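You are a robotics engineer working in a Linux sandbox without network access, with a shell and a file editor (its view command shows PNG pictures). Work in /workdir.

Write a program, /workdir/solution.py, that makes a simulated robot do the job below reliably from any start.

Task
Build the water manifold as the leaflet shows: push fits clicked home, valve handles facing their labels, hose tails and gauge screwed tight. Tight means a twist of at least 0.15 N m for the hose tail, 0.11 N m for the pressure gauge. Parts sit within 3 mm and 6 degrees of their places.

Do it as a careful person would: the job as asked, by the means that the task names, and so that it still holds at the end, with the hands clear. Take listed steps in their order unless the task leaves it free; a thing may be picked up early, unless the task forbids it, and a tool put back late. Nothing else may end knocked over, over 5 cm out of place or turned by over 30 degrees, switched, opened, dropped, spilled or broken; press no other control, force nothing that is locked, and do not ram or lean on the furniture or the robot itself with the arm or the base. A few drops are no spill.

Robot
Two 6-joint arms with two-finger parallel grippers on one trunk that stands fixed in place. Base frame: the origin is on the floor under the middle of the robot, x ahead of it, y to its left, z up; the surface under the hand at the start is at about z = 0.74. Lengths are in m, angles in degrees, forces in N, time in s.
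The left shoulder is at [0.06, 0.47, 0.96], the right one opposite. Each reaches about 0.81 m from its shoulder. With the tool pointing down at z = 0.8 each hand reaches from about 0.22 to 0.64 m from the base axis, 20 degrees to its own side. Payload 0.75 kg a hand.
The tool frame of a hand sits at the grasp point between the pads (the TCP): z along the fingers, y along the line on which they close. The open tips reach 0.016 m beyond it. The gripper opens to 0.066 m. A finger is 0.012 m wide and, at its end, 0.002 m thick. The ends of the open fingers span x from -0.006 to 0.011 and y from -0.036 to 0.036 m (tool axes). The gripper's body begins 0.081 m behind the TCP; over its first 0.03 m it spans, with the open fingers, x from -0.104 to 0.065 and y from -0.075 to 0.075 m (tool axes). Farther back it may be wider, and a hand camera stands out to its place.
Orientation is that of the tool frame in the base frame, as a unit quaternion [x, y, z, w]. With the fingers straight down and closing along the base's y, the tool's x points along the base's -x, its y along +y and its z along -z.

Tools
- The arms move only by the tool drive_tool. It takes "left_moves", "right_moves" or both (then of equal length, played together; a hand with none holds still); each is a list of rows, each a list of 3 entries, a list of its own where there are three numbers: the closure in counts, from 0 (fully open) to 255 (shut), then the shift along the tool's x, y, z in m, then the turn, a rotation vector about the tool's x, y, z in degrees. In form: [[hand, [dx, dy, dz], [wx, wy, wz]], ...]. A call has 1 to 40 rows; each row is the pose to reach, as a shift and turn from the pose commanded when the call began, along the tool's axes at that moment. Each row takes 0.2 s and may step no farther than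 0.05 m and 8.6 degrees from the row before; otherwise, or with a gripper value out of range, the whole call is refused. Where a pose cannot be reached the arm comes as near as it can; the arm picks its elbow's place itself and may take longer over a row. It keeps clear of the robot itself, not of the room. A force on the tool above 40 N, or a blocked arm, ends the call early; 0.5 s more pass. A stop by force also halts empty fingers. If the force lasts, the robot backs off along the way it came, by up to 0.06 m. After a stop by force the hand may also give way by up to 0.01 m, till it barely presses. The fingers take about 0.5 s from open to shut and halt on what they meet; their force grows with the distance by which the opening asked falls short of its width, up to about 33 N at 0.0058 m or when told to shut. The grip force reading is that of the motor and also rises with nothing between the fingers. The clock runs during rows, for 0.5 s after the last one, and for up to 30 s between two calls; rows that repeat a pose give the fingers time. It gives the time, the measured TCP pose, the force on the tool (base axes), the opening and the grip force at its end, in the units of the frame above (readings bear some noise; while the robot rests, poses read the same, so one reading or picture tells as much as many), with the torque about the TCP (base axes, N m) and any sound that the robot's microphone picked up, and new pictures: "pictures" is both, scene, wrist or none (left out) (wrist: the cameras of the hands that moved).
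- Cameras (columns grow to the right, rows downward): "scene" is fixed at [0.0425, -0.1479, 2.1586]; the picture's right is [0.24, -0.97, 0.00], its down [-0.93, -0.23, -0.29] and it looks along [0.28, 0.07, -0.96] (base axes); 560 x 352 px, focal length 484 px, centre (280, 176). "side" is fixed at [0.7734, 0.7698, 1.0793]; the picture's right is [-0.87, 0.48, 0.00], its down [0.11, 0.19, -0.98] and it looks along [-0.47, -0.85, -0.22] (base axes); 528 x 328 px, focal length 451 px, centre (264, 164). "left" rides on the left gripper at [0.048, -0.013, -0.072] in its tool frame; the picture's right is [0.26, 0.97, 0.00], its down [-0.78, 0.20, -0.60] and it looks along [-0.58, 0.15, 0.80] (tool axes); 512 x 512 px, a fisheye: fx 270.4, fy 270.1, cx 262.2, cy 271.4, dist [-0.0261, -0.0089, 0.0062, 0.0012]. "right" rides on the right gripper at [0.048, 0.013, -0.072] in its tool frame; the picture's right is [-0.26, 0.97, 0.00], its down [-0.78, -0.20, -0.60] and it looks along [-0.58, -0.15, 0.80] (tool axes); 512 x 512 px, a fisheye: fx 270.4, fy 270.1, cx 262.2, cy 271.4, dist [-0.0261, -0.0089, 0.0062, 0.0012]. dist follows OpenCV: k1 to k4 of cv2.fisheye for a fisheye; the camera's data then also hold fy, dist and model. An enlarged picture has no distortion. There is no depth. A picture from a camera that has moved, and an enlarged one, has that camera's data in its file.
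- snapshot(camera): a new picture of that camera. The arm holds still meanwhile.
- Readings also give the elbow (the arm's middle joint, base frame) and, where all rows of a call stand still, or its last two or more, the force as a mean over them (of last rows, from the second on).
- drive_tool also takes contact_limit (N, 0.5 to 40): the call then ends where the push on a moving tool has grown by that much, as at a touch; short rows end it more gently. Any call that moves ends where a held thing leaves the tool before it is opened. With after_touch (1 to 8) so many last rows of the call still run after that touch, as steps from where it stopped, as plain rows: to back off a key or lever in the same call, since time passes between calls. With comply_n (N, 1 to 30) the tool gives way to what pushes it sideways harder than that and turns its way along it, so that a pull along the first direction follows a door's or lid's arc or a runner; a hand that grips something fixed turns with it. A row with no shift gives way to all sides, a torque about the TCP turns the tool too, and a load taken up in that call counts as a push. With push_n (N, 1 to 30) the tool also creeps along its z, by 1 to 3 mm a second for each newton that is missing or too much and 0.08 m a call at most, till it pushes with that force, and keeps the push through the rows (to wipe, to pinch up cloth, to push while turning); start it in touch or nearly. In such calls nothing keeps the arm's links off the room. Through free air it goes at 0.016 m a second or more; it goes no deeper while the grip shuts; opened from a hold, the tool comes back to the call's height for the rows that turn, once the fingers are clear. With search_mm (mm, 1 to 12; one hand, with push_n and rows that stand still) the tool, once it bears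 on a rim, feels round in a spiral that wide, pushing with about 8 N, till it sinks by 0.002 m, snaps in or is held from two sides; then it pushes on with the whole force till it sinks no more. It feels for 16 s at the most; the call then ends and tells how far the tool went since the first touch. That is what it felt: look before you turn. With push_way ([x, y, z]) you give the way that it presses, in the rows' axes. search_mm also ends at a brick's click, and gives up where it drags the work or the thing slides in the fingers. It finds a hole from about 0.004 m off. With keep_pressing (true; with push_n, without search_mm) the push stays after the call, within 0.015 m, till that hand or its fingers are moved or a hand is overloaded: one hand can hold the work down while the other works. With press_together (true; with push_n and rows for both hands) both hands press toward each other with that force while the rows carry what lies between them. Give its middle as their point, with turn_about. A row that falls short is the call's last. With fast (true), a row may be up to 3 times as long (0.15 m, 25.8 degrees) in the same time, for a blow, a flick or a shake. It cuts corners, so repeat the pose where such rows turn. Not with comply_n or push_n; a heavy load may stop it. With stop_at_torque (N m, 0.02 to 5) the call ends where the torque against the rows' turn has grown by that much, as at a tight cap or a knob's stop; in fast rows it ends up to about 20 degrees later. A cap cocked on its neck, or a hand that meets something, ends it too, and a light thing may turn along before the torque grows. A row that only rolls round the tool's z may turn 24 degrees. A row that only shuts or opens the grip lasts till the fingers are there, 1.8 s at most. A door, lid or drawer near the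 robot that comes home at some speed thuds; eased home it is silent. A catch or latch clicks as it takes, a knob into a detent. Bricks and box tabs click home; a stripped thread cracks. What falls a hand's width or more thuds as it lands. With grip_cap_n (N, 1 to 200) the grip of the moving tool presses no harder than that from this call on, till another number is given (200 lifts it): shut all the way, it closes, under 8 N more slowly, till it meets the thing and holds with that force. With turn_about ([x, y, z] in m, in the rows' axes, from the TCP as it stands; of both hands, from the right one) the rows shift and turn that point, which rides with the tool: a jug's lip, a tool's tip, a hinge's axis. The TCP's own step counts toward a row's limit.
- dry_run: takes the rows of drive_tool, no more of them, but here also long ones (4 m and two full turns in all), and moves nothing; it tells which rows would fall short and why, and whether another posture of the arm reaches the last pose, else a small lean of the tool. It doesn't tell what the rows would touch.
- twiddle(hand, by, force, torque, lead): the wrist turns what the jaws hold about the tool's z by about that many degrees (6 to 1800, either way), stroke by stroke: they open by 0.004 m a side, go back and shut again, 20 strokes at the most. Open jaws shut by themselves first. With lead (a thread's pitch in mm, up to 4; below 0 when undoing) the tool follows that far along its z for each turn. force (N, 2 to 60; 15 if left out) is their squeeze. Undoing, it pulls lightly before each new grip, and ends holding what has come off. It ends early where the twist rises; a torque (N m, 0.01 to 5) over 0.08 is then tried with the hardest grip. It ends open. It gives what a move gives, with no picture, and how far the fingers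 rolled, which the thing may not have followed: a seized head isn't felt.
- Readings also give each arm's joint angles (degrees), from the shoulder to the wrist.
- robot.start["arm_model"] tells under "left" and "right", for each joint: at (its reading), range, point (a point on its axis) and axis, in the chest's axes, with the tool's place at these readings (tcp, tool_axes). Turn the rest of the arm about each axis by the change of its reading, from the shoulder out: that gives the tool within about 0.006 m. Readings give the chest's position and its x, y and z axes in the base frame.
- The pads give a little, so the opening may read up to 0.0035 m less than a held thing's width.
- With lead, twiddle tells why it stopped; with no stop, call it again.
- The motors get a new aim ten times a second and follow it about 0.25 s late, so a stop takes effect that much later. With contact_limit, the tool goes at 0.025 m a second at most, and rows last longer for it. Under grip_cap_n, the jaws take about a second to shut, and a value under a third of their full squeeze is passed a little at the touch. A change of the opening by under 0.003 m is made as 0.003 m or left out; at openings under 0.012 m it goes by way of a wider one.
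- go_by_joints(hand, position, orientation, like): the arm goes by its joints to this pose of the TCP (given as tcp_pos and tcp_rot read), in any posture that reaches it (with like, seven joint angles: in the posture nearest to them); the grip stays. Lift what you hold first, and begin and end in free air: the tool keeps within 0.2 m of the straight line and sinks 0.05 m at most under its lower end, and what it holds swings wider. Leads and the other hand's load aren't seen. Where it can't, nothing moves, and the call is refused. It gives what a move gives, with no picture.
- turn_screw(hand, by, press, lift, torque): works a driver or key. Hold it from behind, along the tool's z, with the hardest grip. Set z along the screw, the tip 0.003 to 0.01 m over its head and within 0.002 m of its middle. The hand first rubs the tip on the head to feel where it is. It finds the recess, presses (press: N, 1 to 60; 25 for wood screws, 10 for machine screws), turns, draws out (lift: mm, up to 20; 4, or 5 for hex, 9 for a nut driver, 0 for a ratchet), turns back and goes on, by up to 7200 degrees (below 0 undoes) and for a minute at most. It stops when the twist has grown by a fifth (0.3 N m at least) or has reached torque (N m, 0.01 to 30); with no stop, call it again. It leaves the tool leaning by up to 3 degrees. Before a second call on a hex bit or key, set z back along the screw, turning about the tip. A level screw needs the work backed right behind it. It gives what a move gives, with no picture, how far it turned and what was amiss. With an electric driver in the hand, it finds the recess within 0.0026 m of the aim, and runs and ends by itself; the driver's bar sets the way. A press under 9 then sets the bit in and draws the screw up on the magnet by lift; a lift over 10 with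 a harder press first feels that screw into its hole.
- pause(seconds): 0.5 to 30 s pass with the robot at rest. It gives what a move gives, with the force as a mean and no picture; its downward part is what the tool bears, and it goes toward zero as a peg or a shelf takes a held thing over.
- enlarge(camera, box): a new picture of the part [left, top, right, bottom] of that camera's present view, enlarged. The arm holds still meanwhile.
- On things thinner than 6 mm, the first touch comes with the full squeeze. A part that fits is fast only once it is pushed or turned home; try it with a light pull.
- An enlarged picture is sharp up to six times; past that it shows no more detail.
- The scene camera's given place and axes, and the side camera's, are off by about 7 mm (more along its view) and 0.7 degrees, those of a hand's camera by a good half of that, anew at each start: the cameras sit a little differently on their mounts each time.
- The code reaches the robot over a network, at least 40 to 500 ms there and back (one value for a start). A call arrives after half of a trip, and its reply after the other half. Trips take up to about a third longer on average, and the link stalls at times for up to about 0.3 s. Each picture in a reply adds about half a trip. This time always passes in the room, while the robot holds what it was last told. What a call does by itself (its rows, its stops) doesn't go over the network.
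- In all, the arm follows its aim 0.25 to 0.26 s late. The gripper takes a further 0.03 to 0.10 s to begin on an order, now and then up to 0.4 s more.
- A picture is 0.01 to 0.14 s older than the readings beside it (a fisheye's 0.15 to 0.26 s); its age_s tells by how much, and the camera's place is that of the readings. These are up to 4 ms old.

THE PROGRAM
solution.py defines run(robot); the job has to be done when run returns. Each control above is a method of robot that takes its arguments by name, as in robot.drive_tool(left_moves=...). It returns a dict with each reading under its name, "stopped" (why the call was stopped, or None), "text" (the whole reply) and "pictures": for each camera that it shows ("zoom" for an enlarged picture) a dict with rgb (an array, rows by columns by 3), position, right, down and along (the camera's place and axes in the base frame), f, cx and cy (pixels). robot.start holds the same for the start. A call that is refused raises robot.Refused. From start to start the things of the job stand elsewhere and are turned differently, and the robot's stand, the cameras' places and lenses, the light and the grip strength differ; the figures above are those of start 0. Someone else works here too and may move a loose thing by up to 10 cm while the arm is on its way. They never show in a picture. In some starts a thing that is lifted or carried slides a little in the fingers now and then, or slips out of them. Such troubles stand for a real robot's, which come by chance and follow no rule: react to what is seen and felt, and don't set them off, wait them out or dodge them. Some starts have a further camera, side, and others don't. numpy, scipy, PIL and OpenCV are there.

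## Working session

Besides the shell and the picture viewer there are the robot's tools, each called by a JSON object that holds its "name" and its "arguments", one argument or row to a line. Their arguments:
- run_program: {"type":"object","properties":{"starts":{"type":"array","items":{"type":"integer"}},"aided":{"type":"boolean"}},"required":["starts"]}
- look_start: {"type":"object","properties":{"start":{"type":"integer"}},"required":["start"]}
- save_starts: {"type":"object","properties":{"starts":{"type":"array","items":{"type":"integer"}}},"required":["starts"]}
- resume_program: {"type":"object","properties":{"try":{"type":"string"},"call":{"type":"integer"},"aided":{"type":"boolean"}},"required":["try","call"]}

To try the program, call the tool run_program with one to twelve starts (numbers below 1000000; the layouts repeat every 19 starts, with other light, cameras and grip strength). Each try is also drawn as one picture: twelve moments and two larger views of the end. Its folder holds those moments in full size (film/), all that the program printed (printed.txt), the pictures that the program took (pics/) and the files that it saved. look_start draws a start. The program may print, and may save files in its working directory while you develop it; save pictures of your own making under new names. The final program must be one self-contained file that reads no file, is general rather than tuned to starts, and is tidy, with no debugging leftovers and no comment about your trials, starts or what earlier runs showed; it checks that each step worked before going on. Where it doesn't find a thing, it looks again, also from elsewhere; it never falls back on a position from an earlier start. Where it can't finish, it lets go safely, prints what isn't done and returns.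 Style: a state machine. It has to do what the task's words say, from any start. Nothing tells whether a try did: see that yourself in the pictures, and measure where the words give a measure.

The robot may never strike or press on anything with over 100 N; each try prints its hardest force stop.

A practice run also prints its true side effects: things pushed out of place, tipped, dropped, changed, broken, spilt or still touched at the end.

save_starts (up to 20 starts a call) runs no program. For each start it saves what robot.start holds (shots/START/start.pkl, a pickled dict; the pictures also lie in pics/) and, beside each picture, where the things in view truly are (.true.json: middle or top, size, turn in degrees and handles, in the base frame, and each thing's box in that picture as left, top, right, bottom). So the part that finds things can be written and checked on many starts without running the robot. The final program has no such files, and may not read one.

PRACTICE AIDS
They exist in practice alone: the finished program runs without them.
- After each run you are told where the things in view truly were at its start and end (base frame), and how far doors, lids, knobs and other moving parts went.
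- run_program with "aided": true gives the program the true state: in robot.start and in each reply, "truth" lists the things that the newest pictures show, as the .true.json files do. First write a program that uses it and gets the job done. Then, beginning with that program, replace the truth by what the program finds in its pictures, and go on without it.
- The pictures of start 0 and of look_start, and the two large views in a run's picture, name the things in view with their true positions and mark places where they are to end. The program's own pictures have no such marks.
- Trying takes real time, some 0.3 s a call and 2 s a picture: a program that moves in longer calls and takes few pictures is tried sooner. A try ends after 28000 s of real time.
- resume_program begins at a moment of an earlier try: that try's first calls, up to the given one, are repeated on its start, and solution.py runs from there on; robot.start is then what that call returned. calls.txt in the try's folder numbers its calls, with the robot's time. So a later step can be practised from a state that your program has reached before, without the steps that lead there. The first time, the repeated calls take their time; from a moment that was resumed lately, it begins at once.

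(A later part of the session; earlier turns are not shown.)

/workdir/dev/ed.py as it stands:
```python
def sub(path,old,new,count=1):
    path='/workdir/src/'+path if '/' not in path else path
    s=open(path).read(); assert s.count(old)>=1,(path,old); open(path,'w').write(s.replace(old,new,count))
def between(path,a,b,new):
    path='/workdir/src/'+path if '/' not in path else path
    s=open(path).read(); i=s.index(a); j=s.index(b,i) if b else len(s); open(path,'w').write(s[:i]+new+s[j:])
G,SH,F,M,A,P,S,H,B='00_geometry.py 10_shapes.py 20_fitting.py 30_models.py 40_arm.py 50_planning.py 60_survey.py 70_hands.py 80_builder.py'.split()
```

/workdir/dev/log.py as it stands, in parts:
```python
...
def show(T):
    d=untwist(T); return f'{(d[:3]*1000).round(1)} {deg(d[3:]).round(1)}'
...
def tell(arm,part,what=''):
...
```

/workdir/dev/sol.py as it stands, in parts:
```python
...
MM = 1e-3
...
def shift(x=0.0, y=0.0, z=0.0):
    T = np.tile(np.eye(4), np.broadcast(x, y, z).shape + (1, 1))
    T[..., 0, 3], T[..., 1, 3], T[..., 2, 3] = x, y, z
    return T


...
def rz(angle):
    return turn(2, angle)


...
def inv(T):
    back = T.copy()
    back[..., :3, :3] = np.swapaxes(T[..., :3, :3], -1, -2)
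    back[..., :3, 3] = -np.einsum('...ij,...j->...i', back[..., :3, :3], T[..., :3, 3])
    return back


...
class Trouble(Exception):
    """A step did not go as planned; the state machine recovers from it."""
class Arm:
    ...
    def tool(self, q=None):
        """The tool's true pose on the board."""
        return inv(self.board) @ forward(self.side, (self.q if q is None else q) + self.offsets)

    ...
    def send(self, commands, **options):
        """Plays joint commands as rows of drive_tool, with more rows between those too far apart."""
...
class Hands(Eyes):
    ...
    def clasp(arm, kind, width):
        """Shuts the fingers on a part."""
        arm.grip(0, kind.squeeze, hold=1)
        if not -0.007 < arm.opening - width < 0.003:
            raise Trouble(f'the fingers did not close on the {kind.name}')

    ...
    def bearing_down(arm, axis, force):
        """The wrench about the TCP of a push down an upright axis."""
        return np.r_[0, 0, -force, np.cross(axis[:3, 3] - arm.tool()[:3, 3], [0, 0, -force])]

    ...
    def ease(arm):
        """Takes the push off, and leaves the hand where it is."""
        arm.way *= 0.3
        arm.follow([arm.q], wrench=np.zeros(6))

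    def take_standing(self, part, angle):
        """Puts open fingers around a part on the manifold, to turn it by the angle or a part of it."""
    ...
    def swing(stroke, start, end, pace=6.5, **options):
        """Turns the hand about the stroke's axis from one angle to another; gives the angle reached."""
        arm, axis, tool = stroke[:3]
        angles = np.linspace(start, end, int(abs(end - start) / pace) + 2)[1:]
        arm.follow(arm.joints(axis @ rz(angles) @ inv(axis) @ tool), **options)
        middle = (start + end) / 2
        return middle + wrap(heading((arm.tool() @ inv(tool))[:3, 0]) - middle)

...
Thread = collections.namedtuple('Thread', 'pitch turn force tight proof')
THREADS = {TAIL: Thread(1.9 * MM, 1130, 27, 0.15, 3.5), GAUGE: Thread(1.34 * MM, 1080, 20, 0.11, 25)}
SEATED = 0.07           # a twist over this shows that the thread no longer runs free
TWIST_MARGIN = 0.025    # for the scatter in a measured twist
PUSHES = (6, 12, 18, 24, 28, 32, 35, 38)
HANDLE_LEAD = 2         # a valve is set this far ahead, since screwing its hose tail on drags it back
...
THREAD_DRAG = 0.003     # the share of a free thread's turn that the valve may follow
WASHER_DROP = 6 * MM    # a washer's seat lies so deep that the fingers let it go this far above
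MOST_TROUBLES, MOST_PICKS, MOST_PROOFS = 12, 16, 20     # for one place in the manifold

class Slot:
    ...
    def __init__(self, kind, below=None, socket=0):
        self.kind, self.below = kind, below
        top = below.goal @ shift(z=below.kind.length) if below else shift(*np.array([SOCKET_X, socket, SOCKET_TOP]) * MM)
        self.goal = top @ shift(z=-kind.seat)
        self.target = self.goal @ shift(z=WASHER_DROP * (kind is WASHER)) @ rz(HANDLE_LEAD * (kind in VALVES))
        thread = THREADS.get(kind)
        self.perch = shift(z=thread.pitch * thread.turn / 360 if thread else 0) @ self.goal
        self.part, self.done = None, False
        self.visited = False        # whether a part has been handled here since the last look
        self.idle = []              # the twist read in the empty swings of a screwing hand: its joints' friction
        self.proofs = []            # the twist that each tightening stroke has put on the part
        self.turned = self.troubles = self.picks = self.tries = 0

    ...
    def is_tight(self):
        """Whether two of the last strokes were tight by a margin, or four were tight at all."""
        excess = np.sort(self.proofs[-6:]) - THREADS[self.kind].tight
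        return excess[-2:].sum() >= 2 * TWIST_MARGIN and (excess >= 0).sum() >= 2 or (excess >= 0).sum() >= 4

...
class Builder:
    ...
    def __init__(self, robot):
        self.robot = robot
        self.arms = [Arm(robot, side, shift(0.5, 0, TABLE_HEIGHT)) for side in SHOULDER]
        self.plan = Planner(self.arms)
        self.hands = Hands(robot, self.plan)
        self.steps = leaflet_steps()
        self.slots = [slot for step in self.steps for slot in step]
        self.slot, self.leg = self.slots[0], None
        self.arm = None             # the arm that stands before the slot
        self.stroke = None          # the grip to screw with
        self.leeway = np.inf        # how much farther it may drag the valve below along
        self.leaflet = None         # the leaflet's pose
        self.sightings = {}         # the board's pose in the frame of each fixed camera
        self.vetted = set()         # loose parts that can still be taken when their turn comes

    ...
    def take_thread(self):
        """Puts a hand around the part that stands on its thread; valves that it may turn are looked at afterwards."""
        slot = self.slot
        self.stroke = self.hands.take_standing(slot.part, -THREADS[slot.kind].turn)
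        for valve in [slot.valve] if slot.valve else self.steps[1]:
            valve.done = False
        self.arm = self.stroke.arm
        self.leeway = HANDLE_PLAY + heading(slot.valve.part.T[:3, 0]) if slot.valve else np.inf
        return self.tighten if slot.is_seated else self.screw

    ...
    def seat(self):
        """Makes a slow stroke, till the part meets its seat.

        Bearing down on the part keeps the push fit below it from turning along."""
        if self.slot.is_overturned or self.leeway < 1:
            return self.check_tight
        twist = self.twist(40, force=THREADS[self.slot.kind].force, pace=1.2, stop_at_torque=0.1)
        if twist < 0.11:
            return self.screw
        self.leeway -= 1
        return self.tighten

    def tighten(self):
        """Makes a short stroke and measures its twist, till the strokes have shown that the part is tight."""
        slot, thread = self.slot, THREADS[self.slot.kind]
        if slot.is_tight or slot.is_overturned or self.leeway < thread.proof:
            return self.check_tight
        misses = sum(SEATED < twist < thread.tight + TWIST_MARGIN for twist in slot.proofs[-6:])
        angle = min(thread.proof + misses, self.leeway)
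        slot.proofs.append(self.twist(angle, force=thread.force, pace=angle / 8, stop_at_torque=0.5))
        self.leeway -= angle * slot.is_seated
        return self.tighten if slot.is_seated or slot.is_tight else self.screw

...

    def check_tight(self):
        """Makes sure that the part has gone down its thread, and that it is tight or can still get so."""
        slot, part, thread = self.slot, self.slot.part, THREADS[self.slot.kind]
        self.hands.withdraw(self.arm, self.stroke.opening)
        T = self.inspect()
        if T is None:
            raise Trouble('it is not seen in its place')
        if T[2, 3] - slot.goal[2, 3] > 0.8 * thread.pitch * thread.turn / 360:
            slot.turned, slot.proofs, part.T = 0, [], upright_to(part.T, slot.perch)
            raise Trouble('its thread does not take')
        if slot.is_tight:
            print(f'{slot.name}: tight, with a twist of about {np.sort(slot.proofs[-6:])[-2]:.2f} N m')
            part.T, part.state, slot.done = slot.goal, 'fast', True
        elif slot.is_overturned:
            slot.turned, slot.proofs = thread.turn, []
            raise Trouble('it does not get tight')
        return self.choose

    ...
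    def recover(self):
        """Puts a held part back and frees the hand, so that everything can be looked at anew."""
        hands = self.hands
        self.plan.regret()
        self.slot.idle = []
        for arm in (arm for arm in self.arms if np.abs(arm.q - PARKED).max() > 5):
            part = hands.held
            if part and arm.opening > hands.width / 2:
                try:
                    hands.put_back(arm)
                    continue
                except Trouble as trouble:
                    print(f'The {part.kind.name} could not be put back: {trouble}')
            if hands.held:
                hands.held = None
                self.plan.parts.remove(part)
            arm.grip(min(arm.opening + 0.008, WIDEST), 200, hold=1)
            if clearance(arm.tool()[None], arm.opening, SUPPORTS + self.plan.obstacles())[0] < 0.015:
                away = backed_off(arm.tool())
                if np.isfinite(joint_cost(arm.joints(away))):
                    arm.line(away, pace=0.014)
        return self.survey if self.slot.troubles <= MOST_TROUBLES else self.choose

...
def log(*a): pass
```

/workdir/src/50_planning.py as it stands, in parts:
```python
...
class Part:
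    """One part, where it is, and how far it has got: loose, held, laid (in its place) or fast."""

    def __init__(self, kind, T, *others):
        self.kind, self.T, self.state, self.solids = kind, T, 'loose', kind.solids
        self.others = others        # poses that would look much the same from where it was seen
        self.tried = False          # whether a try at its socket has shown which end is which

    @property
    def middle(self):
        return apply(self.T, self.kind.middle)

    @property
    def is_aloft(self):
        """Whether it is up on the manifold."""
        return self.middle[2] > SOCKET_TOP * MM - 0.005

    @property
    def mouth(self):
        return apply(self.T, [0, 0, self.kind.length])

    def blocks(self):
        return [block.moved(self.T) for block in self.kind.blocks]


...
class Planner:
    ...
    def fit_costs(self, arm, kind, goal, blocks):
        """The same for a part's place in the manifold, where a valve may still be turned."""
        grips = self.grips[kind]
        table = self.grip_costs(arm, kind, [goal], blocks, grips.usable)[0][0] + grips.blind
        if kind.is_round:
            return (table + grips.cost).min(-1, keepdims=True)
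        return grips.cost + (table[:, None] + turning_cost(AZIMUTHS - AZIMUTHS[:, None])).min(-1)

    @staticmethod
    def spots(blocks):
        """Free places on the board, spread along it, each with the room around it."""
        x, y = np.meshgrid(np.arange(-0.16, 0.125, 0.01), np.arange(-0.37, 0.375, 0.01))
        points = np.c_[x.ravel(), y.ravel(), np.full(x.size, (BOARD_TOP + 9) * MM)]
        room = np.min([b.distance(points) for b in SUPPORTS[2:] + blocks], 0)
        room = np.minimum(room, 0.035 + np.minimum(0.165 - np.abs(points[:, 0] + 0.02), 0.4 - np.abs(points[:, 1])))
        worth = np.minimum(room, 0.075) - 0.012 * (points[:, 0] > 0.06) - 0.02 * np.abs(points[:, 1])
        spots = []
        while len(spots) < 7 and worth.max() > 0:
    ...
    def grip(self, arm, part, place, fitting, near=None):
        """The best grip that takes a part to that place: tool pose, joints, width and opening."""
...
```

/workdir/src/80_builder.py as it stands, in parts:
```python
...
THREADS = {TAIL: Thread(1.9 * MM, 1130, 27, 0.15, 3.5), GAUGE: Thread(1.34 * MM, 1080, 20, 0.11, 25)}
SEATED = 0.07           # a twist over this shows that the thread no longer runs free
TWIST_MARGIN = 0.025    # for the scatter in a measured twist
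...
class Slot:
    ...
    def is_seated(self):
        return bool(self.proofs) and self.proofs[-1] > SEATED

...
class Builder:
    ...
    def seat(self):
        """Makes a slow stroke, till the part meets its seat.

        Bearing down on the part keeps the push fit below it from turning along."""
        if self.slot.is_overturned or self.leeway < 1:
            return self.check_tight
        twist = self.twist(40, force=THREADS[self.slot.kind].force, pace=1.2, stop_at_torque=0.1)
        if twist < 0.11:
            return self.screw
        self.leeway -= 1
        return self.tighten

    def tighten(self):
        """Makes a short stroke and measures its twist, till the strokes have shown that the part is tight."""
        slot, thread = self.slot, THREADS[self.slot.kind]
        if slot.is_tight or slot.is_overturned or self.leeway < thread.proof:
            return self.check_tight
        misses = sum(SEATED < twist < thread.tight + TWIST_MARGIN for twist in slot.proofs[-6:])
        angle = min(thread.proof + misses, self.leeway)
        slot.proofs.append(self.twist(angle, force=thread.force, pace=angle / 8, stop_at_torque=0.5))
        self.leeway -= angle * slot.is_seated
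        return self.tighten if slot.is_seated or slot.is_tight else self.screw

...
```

```bash
cd /workdir && cat dev/exp_twist.py; cat runs/037_start3053/log.txt | cut -c1-200 | tail -90
```

```text
def true_wrench(stroke):
    arm=stroke.arm; R=arm.board[:3,:3]
    torques=jacobian(arm.side,arm.q).T@np.r_[R@arm.force,R@arm.torque]
    return np.linalg.solve(jacobian(arm.side,arm.q+arm.offsets,apply(arm.board,stroke.axis[:3,3]+[0,0,0.01])).T,torques)
def probe(b,force,n,what):
    H,st,slot=b.hands,b.stroke,b.slot; arm=st.arm
    if force: H.clasp(arm,slot.kind,st.width)
    s=st
    for share in (0.5,1) if force>10 else ():
        s=s._replace(tool=shift(z=-0.5*MM)@s.tool); H.swing(s,0,0,hold=1,wrench=H.bearing_down(arm,s.axis,share*force))
    out=[]; a=0
    for k in range(n):
        t=H.swing(s,a,a-1.5,pace=0.75,wrench=H.bearing_down(arm,s.axis,force)); a-=1.5
        out.append(np.r_[H.moment(s),true_wrench(s)])
        if arm.reply['stopped']: break
    out=np.array(out); m=out[2:].mean(0)
    if force:
        slot.turned-=t; arm.send([arm.command],pictures='wrist'); tell(arm,slot.part,'loaded'); H.ease(arm); arm.grip(st.opening,200,hold=1)
    H.swing(st,a,0)
    log('EXP',what,force,f'raw {m[0]:.3f} true {m[6]:.3f} sd {out[2:,6].std():.3f} F',m[1:4].round(),'M',m[4:6].round(2),out[:,6].round(2))
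def screw(b):
    slot=b.slot
    if slot.kind is GAUGE: return b.finish
    free=THREADS[TAIL].turn-60-slot.turned
    if free>5: b.twist(free,force=9,stop_at_torque=0.14); return b.screw
    for force in (0,2,27,40): probe(b,force,7,'free')
    for _ in range(3):
        if b.twist(40,force=9,pace=1.2,stop_at_torque=0.1)>0.11: break
    for force in (2,27,40): probe(b,force,8,'seat')
    slot.proofs=[0.3,0.3]
    return b.check_tight
Builder.screw=screw
1337.4     path 2 top 0.24 0.1
1348.7     look left refine 0.87 579 [ 0.8 -0.1 -0.9] [-0.2 -0.1 -0. ]
1348.7 held hose tail 0.9 311 [-0.3  0.1  1. ] [-0.  -0.1 -0.1]
1348.7     shift 0.81 767 [-0.7 -0.1  0.1]
1348.7     carrier 0.64 [-0.1  0. ]
1352.5     offered [ 0.3  0.4 18.1] [-0.  -0.   0.5] F [-1.7  3.8  1.2] T [-0.04  0.01 -0.08]
1353.8     lowered [ 0.1 -0.4  9.7] [-0.2 -0.   0.3] F [ 0.9 -0.8  2.2] T [ 0.03 -0.02  0.1 ]
1354.9     push 2 [-0.4  0.   5.9] [ 0.1 -0.  -0. ] F [-0.3  1.4  3.8] T [-0.06  0.13  0.09]
1356.0     push 4 [-0.2 -0.1  5.8] [ 0.1 -0.1 -0.1] F [-4.   3.3  6.5] T [-0.01  0.14  0.02]
1357.1     push 6 [ 0.  -0.3  5.8] [ 0.2 -0.1 -0.1] F [-3.2  3.8  7. ] T [0.13 0.16 0.07]
1358.0     eased [-0.1 -0.2  5.8] [ 0.3 -0.1 -0.1] F [-1.6  1.1 -0.2] T [-0.    0.14 -0.07]
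1361.2 ## check_fit hose tail on the red valve
1361.2     look left refine 0.91 835 [-0.   0.3 -0.4] [-0.2 -0.  -0. ]
1361.2     shift 0.9 873 [-0.   0.3  0.1]
1361.2   standing hose tail [0.76] True 0 [-0.3 -0.2  6.2] [ 0.  -0.8 25.2] 4.94
1361.2   truth  | washer [ 11. 127. 161.] y-59 t0 | valve [  4. 127. 130.] y3 t0 | tail [ 12. 128. 183.] y129 t0 mine [ 12. 128. 183.]
1361.2 ## take_thread hose tail on the red valve
1366.2     look left refine 0.87 1026 [-0.5 -0.7 -0.3] [-0.2 -0.   0.1]
1366.2     shift 0.85 1481 [0.1 0.1 0.6]
1370.1    reach miss [0.1 0.9 1.2] lean 30.0 [ 45.  40.  61. -31.  71.  84.]
1370.1   stroke left width 0.036000000000000004 angle -135.0
1370.1 ## screw hose tail on the red valve
1376.8   turned -135.2 of -135.0 F9 False tz -0.06 0.10 Fz 2 1 [-0.6 -0.1 -2.2] [ 0.4  0.2 -0. ] 0.034
1383.9   twist 0.080 idle -0.028 total 135 leeway 7.7
1383.9 ## screw hose tail on the red valve
1391.5   turned -135.3 of -135.0 F9 False tz -0.08 0.05 Fz 0 3 [ 0.1  0.8 -1.1] [ 0.6  0.3 -0. ] 0.0349
1398.6   twist 0.027 idle -0.028 total 271 leeway 7.3
1398.6 ## screw hose tail on the red valve
1406.1   turned -135.4 of -135.0 F9 False tz 0.08 0.07 Fz 2 1 [-0.4  0.5 -1.3] [ 0.2  0.2 -0. ] 0.034
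1413.2   twist 0.048 idle 0.001 total 406 leeway 6.9
1413.2 ## screw hose tail on the red valve
1419.4   turned -135.6 of -135.0 F9 False tz -0.03 0.09 Fz 0 3 [ 0.9  0.6 -1. ] [ 0.5  0.2 -0. ] 0.0347
1426.3   twist 0.063 idle -0.036 total 542 leeway 6.5
1426.3 ## screw hose tail on the red valve
1433.0   turned -135.1 of -135.0 F9 False tz 0.05 0.10 Fz 2 2 [ 1.  -0.4  0.4] [ 0.2  0.2 -0. ] 0.0342
1440.1   twist 0.073 idle -0.026 total 677 leeway 6.1
1440.1 ## screw hose tail on the red valve
1447.1   turned -135.0 of -135.0 F9 False tz -0.06 0.12 Fz -0 2 [ 0.1  0.2 -0.4] [ 0.5  0.3 -0. ] 0.0347
1454.2   twist 0.096 idle -0.068 total 812 leeway 5.7
1454.2 ## screw hose tail on the red valve
1461.7   turned -134.7 of -135.0 F9 False tz 0.03 0.10 Fz -0 3 [0.  0.5 0.1] [ 0.1  0.1 -0. ] 0.0342
1468.8   twist 0.079 idle -0.016 total 946 leeway 5.3
1468.8 ## screw hose tail on the red valve
1475.6   turned -123.7 of -123.6 F9 False tz -0.01 0.04 Fz 0 1 [ 1.  -0.1 -0.1] [ 0.2 -0.  -0. ] 0.0347
1482.8   twist 0.014 idle -0.026 total 1070 leeway 4.9
1483.6   truth total 1070 | washer [ 12. 127. 161.] y-62 t1 | valve [  4. 128. 130.] y1 t1 | tail [ 11. 128. 177.] y138 t1 mine [ 12. 128. 177.]
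1483.6 ## screw hose tail on the red valve
1494.2 EXP free 0 raw 0.059 true 0.048 sd 0.035 F [ 5. -5. -1.] M [0.09 0.04] [0.07 0.09 0.1  0.01 0.05 0.01 0.07]
1506.0   truth loaded | washer [ 12. 127. 161.] y-62 t0 | valve [  4. 128. 130.] y0 t0 | tail [ 12. 128. 177.] y127 t0 mine [ 12. 128. 177.]
1509.5 EXP free 2 raw 0.081 true 0.073 sd 0.024 F [ 5. -4.  0.] M [0.18 0.03] [0.04 0.04 0.06 0.06 0.06 0.12 0.06]
1522.9   truth loaded | washer [ 12. 128. 161.] y-62 t0 | valve [  4. 128. 130.] y0 t0 | tail [ 12. 128. 177.] y117 t0 mine [ 12. 128. 177.]
1526.3 EXP free 27 raw 0.070 true 0.088 sd 0.023 F [ 3. -3. 14.] M [0.3  0.01] [0.08 0.1  0.08 0.11 0.06 0.12 0.07]
1540.0   truth loaded | washer [ 10. 128. 161.] y-62 t1 | valve [  3. 128. 130.] y0 t1 | tail [ 10. 129. 177.] y106 t1 mine [ 12. 128. 177.]
1543.4 EXP free 40 raw 0.056 true 0.068 sd 0.016 F [ 8. -6. 12.] M [ 0.04 -0.18] [0.05 0.09 0.07 0.04 0.07 0.08 0.08]
1552.9   turned -30.0 of -40.0 F9 True tz -0.04 -0.17 Fz -0 0 [-0.4  0.6 -1.1] [-0.3  0.3  0. ] 0.0344
1555.9   twist inf idle -0.032 total 1130 leeway 4.9
1556.8   truth total 1130 | washer [ 12. 128. 161.] y-64 t0 | valve [  4. 128. 130.] y-1 t0 | tail [ 12. 128. 177.] y76 t0 mine [ 12. 128. 177.]
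1569.8   truth loaded | washer [ 12. 129. 161.] y-73 t2 | valve [  4. 130. 131.] y-11 t2 | tail [ 12. 130. 177.] y65 t2 mine [ 12. 128. 177.]
1573.1 EXP seat 2 raw 0.203 true 0.195 sd 0.015 F [ 5. -5.  0.] M [0.18 0.03] [0.22 0.17 0.18 0.18 0.21 0.18 0.21 0.21]
1588.5   truth loaded | washer [ 11. 128. 161.] y-82 t1 | valve [  4. 131. 130.] y-19 t1 | tail [ 11. 129. 177.] y56 t1 mine [ 12. 128. 177.]
1592.0 EXP seat 27 raw 0.258 true 0.276 sd 0.017 F [ 3. -3. 14.] M [0.27 0.06] [0.13 0.16 0.26 0.3  0.28 0.27 0.25 0.29]
1607.5   truth loaded | washer [  9. 128. 161.] y269 t2 | valve [  3. 132. 130.] y-29 t2 | tail [  9. 129. 177.] y47 t2 mine [ 12. 128. 177.]
1610.8 EXP seat 40 raw 0.233 true 0.255 sd 0.019 F [ 5. -4. 16.] M [ 0.17 -0.06] [0.21 0.21 0.23 0.27 0.27 0.28 0.24 0.24]
1610.8 ## check_tight hose tail on the red valve
1613.8     look left refine 0.86 974 [-0.2  0.2 -0.3] [-0.1  0.   0.1]
1613.8     shift 0.79 1478 [-0.1  0.2  0.1]
1613.8   standing hose tail [0.71] True 0 [-1.6  1.1  1.5] [-0.5 -3.3 23.2] 4.45
1613.8   truth  | washer [  9. 128. 161.] y269 t2 | valve [  4. 132. 130.] y-29 t2 | tail [  9. 129. 177.] y47 t2 mine [ 12. 128. 177.]
1613.8 ## choose hose tail on the red valve
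1613.8 ## check_fit red valve
1618.5     look left refine 0.87 985 [ 0.3  1.  -0.5] [-0.  0.  0.]
1618.5     look left refine 0.87 985 [ 0.2  0.7 -0.4] [-0.  0. -0.]
1618.5     shift 0.76 1848 [-0.1  0.6  0.2]
1618.5   standing red valve [0.82] True 0.78 [ 0.4 -0.3  0.5] [ -0.2  -2.  -28.1] 0.23
1618.5   truth  | washer [  9. 128. 161.] y269 t2 | pipe [ 12. 128.  89.] y-80 t0 | valve [  4. 132. 130.] y-29 t2 | tail [  9. 129. 177.] y47 t2 mine [ 12. 128. 130.]
1618.5 ## turn_valve red valve
1622.6     look left refine 0.89 759 [ 0.6  0.2 -0.6] [-0.1  0.  -0. ]
1622.6     shift 0.84 1244 [-0.2  0.4 -0.1]
1626.5    reach miss [ 1.   0.6 -0.3] lean 58.0 [  44.   31.  102. -106.   28.  130.]
1626.5   stroke left width 0.039 angle 28.1
1629.5   turned 27.3 of 28.1 F2 False tz -0.20 -0.24 Fz 2 2 [-0.1 -1.   0.6] [0.4 0.  0. ] 0.0367
1634.7 ## check_fit red valve
1634.7     look left refine 0.89 872 [-0.2 -0.4 -0.2] [-0.1 -0.   0. ]
1634.7     shift 0.84 1645 [ 0.1 -0.4  0.6]
1634.7   standing red valve [0.69] True 0.84 [ 0.8  0.3 -0.1] [ 0.8 -1.5 -1.4] 0.23
1634.7   truth  | washer [ 10. 126. 161.] y-63 t2 | pipe [ 12. 128.  89.] y-80 t0 | valve [  3. 128. 130.] y-1 t2 | tail [ 10. 127. 177.] y74 t2 mine [ 12. 128. 130.]
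1634.7 ## turn_valve red valve
1634.7 ## choose red valve
1634.7 ## finish red valve
1638.0 cpu 27 wall 1432
```

```bash
cd /workdir && PYTHONPATH=dev python - <<'EOF'
from ed import *
between(H,"    @staticmethod\n    def moment(stroke):",None,'''    def twist(self, stroke, angle, force, steps=1, **options):
        """Swings the hand in so many steps while it bears down with that force.

        Gives the angle reached, and the moment about the axis in the later steps (infinity if its rise stopped them)."""
        arm, ends, moments = stroke.arm, np.linspace(0, angle, steps + 1), []
        for start, end in zip(ends, ends[1:]):
            turned = self.swing(stroke, start, end, wrench=self.bearing_down(arm, stroke.axis, force), **options)
            stopped = arm.reply['stopped']
            if stopped and 'torque' not in stopped:
                raise Trouble(f'the {arm.side} arm was {stopped}')
            if stopped:
                return turned, np.inf
            moments.append(arm.torque[2] + np.cross(arm.tool()[:3, 3] - stroke.axis[:3, 3], arm.force)[2])
        log(f'  turned {turned:.1f} of {angle:.1f} F{force} Fz {arm.force[2]:.0f}', np.round(moments, 2), show(inv(stroke.axis @ rz(turned)) @ arm.tool() @ inv(stroke.tool) @ stroke.axis), arm.opening)  #dev
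        return turned, np.mean(moments[steps // 2:])

    def friction(self, stroke, angle, **options):
        """The moment that the joints' friction alone makes when the open hand swings so."""
        turned, moment = self.twist(stroke, angle, 0, **options)
        self.swing(stroke, turned, 0)
        return moment

    def wrench_on(self, stroke, kind, angle, force, **options):
        """Grips, bears down, turns and lets go; gives the angle turned and the moment."""
        arm = stroke.arm
        self.clasp(arm, kind, stroke.width)
        for share in (0.5, 1) if force > 10 else ():
            stroke = stroke._replace(tool=shift(z=-0.5 * MM) @ stroke.tool)
            self.swing(stroke, 0, 0, hold=1, wrench=self.bearing_down(arm, stroke.axis, share * force))
        turned, moment = self.twist(stroke, angle, force, **options)
        if np.isfinite(moment):
            self.ease(arm)
        arm.grip(stroke.opening, 200, hold=1)
        return turned, moment
''')
sub(B,"Thread(1.9 * MM, 1130, 27, 0.15, 3.5)","Thread(1.9 * MM, 1130, 27, 0.15, 7.5)")
sub(B,"SEATED = 0.07           #","SEATED = 0.1            #")
sub(B,"PUSHES = (6,","""PROOF_STEPS = 6         # of a tightening stroke, each with a reading of the twist
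WIND_UP = 2             # the hand gives by this angle before the twist is on the part
PUSHES = (6,""")
sub(B,"MOST_PROOFS = 12, 16, 20 ","MOST_PROOFS = 12, 16, 8  ")
sub(B,"        self.idle = []              # the twist read in the empty swings of a screwing hand: its joints' friction\n","")
between(B,'        """Whether two of the last strokes','    @property\n    def is_overturned','''        """Whether one stroke was tight by a margin, or two were tight at all."""
        excess = np.array(self.proofs) - THREADS[self.kind].tight
        return (excess >= TWIST_MARGIN).any() or (excess >= 0).sum() >= 2

''')
sub(B,"        self.leeway = np.inf        # how much","        self.friction = 0           # what its joints add to the twist as read\n        self.leeway = np.inf        # how much")
sub(B,"""        slot = self.slot
        self.stroke = self.hands.take_standing(slot.part, -THREADS[slot.kind].turn)
""","""        slot, thread = self.slot, THREADS[self.slot.kind]
        self.stroke = self.hands.take_standing(slot.part, -thread.turn)
""")
sub(B,"""        self.arm = self.stroke.arm
        self.leeway""","""        self.arm = self.stroke.arm
        self.friction = self.hands.friction(self.stroke, max(self.stroke.angle, -thread.proof), steps=PROOF_STEPS, pace=thread.proof / 10)
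        self.leeway""")
sub(B,"        if twist < 0.11:","        if twist < SEATED:")
between(B,"        if slot.is_tight or slot.is_overturned or self.leeway < thread.proof:","    def check_tight",'''        angle = min(thread.proof, self.leeway + WIND_UP)
        if slot.is_tight or slot.is_overturned or angle < 0.8 * thread.proof:
            return self.check_tight
        twist = self.twist(angle, force=thread.force, steps=PROOF_STEPS, pace=angle / 10, stop_at_torque=MOST_TWIST)
        slot.proofs.append(min(twist, MOST_TWIST))
        self.leeway -= (angle - WIND_UP) * slot.is_seated
        return self.tighten if slot.is_seated else self.screw

    def twist(self, angle, **options):
        """Screws the part on by up to that angle and swings the open hand back.

        Gives the twist on the part toward the stroke's end, or infinity if its rise stopped the stroke."""
        slot, part, stroke = self.slot, self.slot.part, self.stroke
        turned, moment = self.hands.wrench_on(stroke, part.kind, max(stroke.angle, -angle), **options)
        slot.turned -= turned
        sunk = shift(z=max(turned / 360 * THREADS[part.kind].pitch, slot.goal[2, 3] - part.T[2, 3]))
        part.T, self.stroke = sunk @ part.T, stroke._replace(axis=sunk @ stroke.axis, tool=sunk @ stroke.tool)
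        self.hands.swing(self.stroke, turned, 0)
        self.leeway -= THREAD_DRAG * abs(turned)
        log(f'  twist {moment - self.friction:.3f} friction {self.friction:.3f} total {slot.turned:.0f} leeway {self.leeway:.1f}')  #dev
        if 'truth' in self.robot.start and slot.turned > 1050:  #dev
            stroke.arm.send([stroke.arm.command], pictures='wrist')  #dev
            tell(stroke.arm, part, f'total {slot.turned:.0f}')  #dev
        return moment - self.friction

''')
sub(B,"PROOF_STEPS = 6 ","MOST_TWIST = 0.5\nPROOF_STEPS = 6 ")
sub(B,"{np.sort(slot.proofs[-6:])[-2]:.2f}","{max(slot.proofs):.2f}")
sub(B,"        self.slot.idle = []\n","")
EOF
grep -n "def stroke" -A45 src/50_planning.py; grep -n "def twist" src/*.py; grep -n "moment\|\.idle" src/*.py
```

```text
313:    def stroke(self, part, angle):
314-        """The best grip to turn a standing part about its axis by the angle, or as far as one stroke goes.
315-
316-        Gives the arm, the tool's pose, its joints, the width, the opening and the stroke's angle."""
317-        grips, best = self.grips[part.kind], (np.inf, None)
318-        step, needed = int(np.sign(angle)), int(np.ceil(abs(angle) / AZIMUTHS[1]))
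319-        for arm in self.arms:
320-            cost, joints, opening = (table[0] for table in self.grip_costs(
321-                arm, part.kind, [part.T], self.obstacles(part), grips.usable & (grips.lean[:, None] < 100),
322-                ways=(backed_off,)))
323-            smooth = np.abs(np.roll(joints, -step, 1) - joints).max(-1) < 40
324-            worst, narrowest = cost, opening
325-            for k in range(1, min(needed, 16) + 1):
326-                worst = np.where(np.roll(smooth, (1 - k) * step, 1), np.maximum(worst, np.roll(cost, -k * step, 1)), np.inf)
327-                narrowest = np.minimum(narrowest, np.roll(opening, -k * step, 1))
328-                total = worst + grips.cost + grips.blind + grips.feeble + 1.5 * np.log2(np.ceil(needed / k))
329-                key = np.unravel_index(total.argmin(), total.shape)
330-                if total[key] < best[0]:
331-                    self.last = grips, key[0]
332-                    best = total[key], (arm, part.T @ grips.poses[key], joints[key].astype(float), grips.width[key[0]],
333-                                        float(narrowest[key]), step * min(abs(angle), k * AZIMUTHS[1]))
334-        return best[1]
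335-
336-    def viewpoint(self, arm, target, azimuth, lean, distance):
337-        """The cost and the joints of a view of a point, with the fingers pointing at it about that way."""
338-        turns = tool_turn(AZIMUTHS, np.arange(0, 61, 15.0)[:, None]).reshape(-1, 4, 4)
339-        tools, blocks = shift(*target) @ turns @ shift(z=-distance), SUPPORTS + self.obstacles()
340-        cost, joints = posture_costs(arm, tools, ())
341-        gap = np.minimum(clearance(tools, WIDEST, blocks), forearm_clearance(arm, joints, blocks))
342-        cost += gap_cost(gap - 0.02) + angle_between(tools[:, :3, 2], tool_turn(azimuth, lean)[:3, 2]) / 20
343-        return cost.min(), joints[cost.argmin()]
344-
345-    def path(self, arm, goal, load=()):
346-        """Joint angles to go by, from where the arm is to the goal; load holds a held part's spheres.
347-
348-        The legs between random postures are taken for free until the most promising ones have been checked."""
349-        blocks, groups, random = SUPPORTS + self.obstacles(), HAND + list(load), np.random.default_rng(0)
350-        ends = np.array([arm.q, goal])
351-
352-        def room(q):
353-            tools = arm.tool(q)
354-            gap = np.minimum(clearance(tools, arm.opening, blocks, groups), forearm_clearance(arm, q, blocks))
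355-            return tools[:, :3, 3], gap
356-
357-        def risk(tcp):
358-            """Of losing a part that slips out there."""
src/00_geometry.py:76:def twist(d):
src/70_hands.py:361:    def twist(self, stroke, angle, force, steps=1, **options):
src/80_builder.py:413:    def twist(self, angle, **options):
src/70_hands.py:364:        Gives the angle reached, and the moment about the axis in the later steps (infinity if its rise stopped them)."""
src/70_hands.py:365:        arm, ends, moments = stroke.arm, np.linspace(0, angle, steps + 1), []
src/70_hands.py:373:            moments.append(arm.torque[2] + np.cross(arm.tool()[:3, 3] - stroke.axis[:3, 3], arm.force)[2])
src/70_hands.py:374:        log(f'  turned {turned:.1f} of {angle:.1f} F{force} Fz {arm.force[2]:.0f}', np.round(moments, 2), show(inv(stroke.axis @ rz(turned)) @ arm.tool() @ inv(stroke.tool) @ stroke.axis), arm.opening)  #dev
src/70_hands.py:375:        return turned, np.mean(moments[steps // 2:])
src/70_hands.py:378:        """The moment that the joints' friction alone makes when the open hand swings so."""
src/70_hands.py:379:        turned, moment = self.twist(stroke, angle, 0, **options)
src/70_hands.py:381:        return moment
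src/70_hands.py:384:        """Grips, bears down, turns and lets go; gives the angle turned and the moment."""
src/70_hands.py:390:        turned, moment = self.twist(stroke, angle, force, **options)
src/70_hands.py:391:        if np.isfinite(moment):
src/70_hands.py:394:        return turned, moment
src/80_builder.py:418:        turned, moment = self.hands.wrench_on(stroke, part.kind, max(stroke.angle, -angle), **options)
src/80_builder.py:424:        log(f'  twist {moment - self.friction:.3f} friction {self.friction:.3f} total {slot.turned:.0f} leeway {self.leeway:.1f}')  #dev
src/80_builder.py:428:        return moment - self.friction
```

```bash
cd /workdir && PYTHONPATH=dev python - <<'EOF'
from ed import *
sub(H,"def twist(self, stroke, angle, force, steps=1","def turn_pressing(self, stroke, angle, force, steps=1")
sub(H,"self.twist(stroke, angle, 0,","self.turn_pressing(stroke, angle, 0,")
sub(H,"self.twist(stroke, angle, force,","self.turn_pressing(stroke, angle, force,")
sub(B,"self.proofs[-1] > SEATED","self.proofs[-1] >= SEATED")
sub(B,"MOST_PROOFS = 12, 16, 8  ","MOST_PROOFS = 12, 16, 10 ")
between(B,"        twist = self.twist(40,","    def tighten",'''        if self.twist(40, force=THREADS[self.slot.kind].force, pace=1.2, stop_at_torque=SEATED) < SEATED:
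            return self.screw
        self.slot.proofs.append(SEATED)
        self.leeway -= 1
        return self.tighten

''')
sub(B,"# a twist over this shows","# this much twist shows")
EOF
sed -n 1,16p src/80_builder.py; sed -n 368,452p src/80_builder.py; python build.py dev/log.py; echo "/workdir/dev/ck_3053_10.pkl 14" > dev/RESUME; python -c "import ast;ast.parse(open('solution.py').read())"; grep CHECKPOINT runs/032_start3053/log.txt runs/032_start3042/log.txt | tail -32
```

```text
# -------------------------------------------------------------------------- the state machine
# A thread's pitch and its turn to the seat; the push, the twist and the stroke that make it tight.
Thread = collections.namedtuple('Thread', 'pitch turn force tight proof')
THREADS = {TAIL: Thread(1.9 * MM, 1130, 27, 0.15, 7.5), GAUGE: Thread(1.34 * MM, 1080, 20, 0.11, 25)}
SEATED = 0.1            # this much twist shows that the thread no longer runs free
TWIST_MARGIN = 0.025    # for the scatter in a measured twist
MOST_TWIST = 0.5
PROOF_STEPS = 6         # of a tightening stroke, each with a reading of the twist
WIND_UP = 2             # the hand gives by this angle before the twist is on the part
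PUSHES = (6, 12, 18, 24, 28, 32, 35, 38)
HANDLE_LEAD = 2         # a valve is set this far ahead, since screwing its hose tail on drags it back
HANDLE_PLAY = 5         # and it is set anew before it has been dragged back this far
THREAD_DRAG = 0.003     # the share of a free thread's turn that the valve may follow
WASHER_DROP = 6 * MM    # a washer's seat lies so deep that the fingers let it go this far above
MOST_TROUBLES, MOST_PICKS, MOST_PROOFS = 12, 16, 10     # for one place in the manifold

        part.T, self.arm = part.T @ rz(self.hands.wrench_on(stroke, part.kind, stroke.angle, 2)[0]), stroke.arm
        self.hands.withdraw(stroke.arm, stroke.opening)
        return self.check_fit

    def take_thread(self):
        """Puts a hand around the part that stands on its thread; valves that it may turn are looked at afterwards."""
        slot, thread = self.slot, THREADS[self.slot.kind]
        self.stroke = self.hands.take_standing(slot.part, -thread.turn)
        for valve in [slot.valve] if slot.valve else self.steps[1]:
            valve.done = False
        self.arm = self.stroke.arm
        self.friction = self.hands.friction(self.stroke, max(self.stroke.angle, -thread.proof), steps=PROOF_STEPS, pace=thread.proof / 10)
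        self.leeway = HANDLE_PLAY + heading(slot.valve.part.T[:3, 0]) if slot.valve else np.inf
        return self.tighten if slot.is_seated else self.screw

    def screw(self):
        """Makes a quick stroke, as long as the thread runs free."""
        free = THREADS[self.slot.kind].turn - 20 - self.slot.turned
        if free < 5 or np.isinf(self.twist(free, force=9, stop_at_torque=0.14)):
            return self.seat
        return self.screw

    def seat(self):
        """Makes a slow stroke, till the part meets its seat.

        Bearing down on the part keeps the push fit below it from turning along."""
        if self.slot.is_overturned or self.leeway < 1:
            return self.check_tight
        if self.twist(40, force=THREADS[self.slot.kind].force, pace=1.2, stop_at_torque=SEATED) < SEATED:
            return self.screw
        self.slot.proofs.append(SEATED)
        self.leeway -= 1
        return self.tighten

    def tighten(self):
        """Makes a short stroke and measures its twist, till the strokes have shown that the part is tight."""
        slot, thread = self.slot, THREADS[self.slot.kind]
        angle = min(thread.proof, self.leeway + WIND_UP)
        if slot.is_tight or slot.is_overturned or angle < 0.8 * thread.proof:
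            return self.check_tight
        twist = self.twist(angle, force=thread.force, steps=PROOF_STEPS, pace=angle / 10, stop_at_torque=MOST_TWIST)
        slot.proofs.append(min(twist, MOST_TWIST))
        self.leeway -= (angle - WIND_UP) * slot.is_seated
        return self.tighten if slot.is_seated else self.screw

    def twist(self, angle, **options):
        """Screws the part on by up to that angle and swings the open hand back.

        Gives the twist on the part toward the stroke's end, or infinity if its rise stopped the stroke."""
        slot, part, stroke = self.slot, self.slot.part, self.stroke
        turned, moment = self.hands.wrench_on(stroke, part.kind, max(stroke.angle, -angle), **options)
        slot.turned -= turned
        sunk = shift(z=max(turned / 360 * THREADS[part.kind].pitch, slot.goal[2, 3] - part.T[2, 3]))
        part.T, self.stroke = sunk @ part.T, stroke._replace(axis=sunk @ stroke.axis, tool=sunk @ stroke.tool)
        self.hands.swing(self.stroke, turned, 0)
        self.leeway -= THREAD_DRAG * abs(turned)
        log(f'  twist {moment - self.friction:.3f} friction {self.friction:.3f} total {slot.turned:.0f} leeway {self.leeway:.1f}')  #dev
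        if 'truth' in self.robot.start and slot.turned > 1050:  #dev
            stroke.arm.send([stroke.arm.command], pictures='wrist')  #dev
            tell(stroke.arm, part, f'total {slot.turned:.0f}')  #dev
        return moment - self.friction

    def check_tight(self):
        """Makes sure that the part has gone down its thread, and that it is tight or can still get so."""
        slot, part, thread = self.slot, self.slot.part, THREADS[self.slot.kind]
        self.hands.withdraw(self.arm, self.stroke.opening)
        T = self.inspect()
        if T is None:
            raise Trouble('it is not seen in its place')
        if T[2, 3] - slot.goal[2, 3] > 0.8 * thread.pitch * thread.turn / 360:
            slot.turned, slot.proofs, part.T = 0, [], upright_to(part.T, slot.perch)
            raise Trouble('its thread does not take')
        if slot.is_tight:
            print(f'{slot.name}: tight, with a twist of about {max(slot.proofs):.2f} N m')
            part.T, part.state, slot.done = slot.goal, 'fast', True
        elif slot.is_overturned:
            slot.turned, slot.proofs = thread.turn, []
            raise Trouble('it does not get tight')
        return self.choose

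    # ------------------------------------------------------------------- trouble, and the end
    def recover(self):
        """Puts a held part back and frees the hand, so that everything can be looked at anew."""
        hands = self.hands
        self.plan.regret()
runs/032_start3053/log.txt: 192.2 CHECKPOINT 4 call 130
runs/032_start3053/log.txt: 261.7 CHECKPOINT 5 call 173
runs/032_start3053/log.txt: 339.0 CHECKPOINT 6 call 221
runs/032_start3053/log.txt: 437.6 CHECKPOINT 7 call 284
runs/032_start3053/log.txt: 472.6 CHECKPOINT 8 call 308
runs/032_start3053/log.txt: 510.6 CHECKPOINT 9 call 331
runs/032_start3053/log.txt: 615.8 CHECKPOINT 10 call 399
runs/032_start3053/log.txt: 903.7 CHECKPOINT 11 call 558
runs/032_start3053/log.txt:1173.8 CHECKPOINT 12 call 711
runs/032_start3053/log.txt:1406.9 CHECKPOINT 13 call 837
runs/032_start3053/log.txt:1640.5 CHECKPOINT 11 call 954
runs/032_start3053/log.txt:1647.4 CHECKPOINT 12 call 958
runs/032_start3053/log.txt:1652.0 CHECKPOINT 13 call 962
runs/032_start3053/log.txt:1658.9 CHECKPOINT 14 call 966
runs/032_start3042/log.txt:  38.0 CHECKPOINT 0 call 24
runs/032_start3042/log.txt:  75.4 CHECKPOINT 1 call 51
runs/032_start3042/log.txt: 116.3 CHECKPOINT 2 call 81
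runs/032_start3042/log.txt: 151.0 CHECKPOINT 3 call 107
runs/032_start3042/log.txt: 183.5 CHECKPOINT 4 call 134
runs/032_start3042/log.txt: 247.1 CHECKPOINT 5 call 175
runs/032_start3042/log.txt: 330.4 CHECKPOINT 6 call 230
runs/032_start3042/log.txt: 380.0 CHECKPOINT 7 call 260
runs/032_start3042/log.txt: 411.8 CHECKPOINT 8 call 284
runs/032_start3042/log.txt: 445.4 CHECKPOINT 9 call 309
runs/032_start3042/log.txt: 478.4 CHECKPOINT 10 call 333
runs/032_start3042/log.txt: 712.7 CHECKPOINT 11 call 461
runs/032_start3042/log.txt: 962.6 CHECKPOINT 12 call 612
runs/032_start3042/log.txt:1230.6 CHECKPOINT 13 call 779
runs/032_start3042/log.txt:1430.8 CHECKPOINT 11 call 878
runs/032_start3042/log.txt:1437.1 CHECKPOINT 12 call 882
runs/032_start3042/log.txt:1440.9 CHECKPOINT 13 call 886
runs/032_start3042/log.txt:1447.2 CHECKPOINT 14 call 890
```

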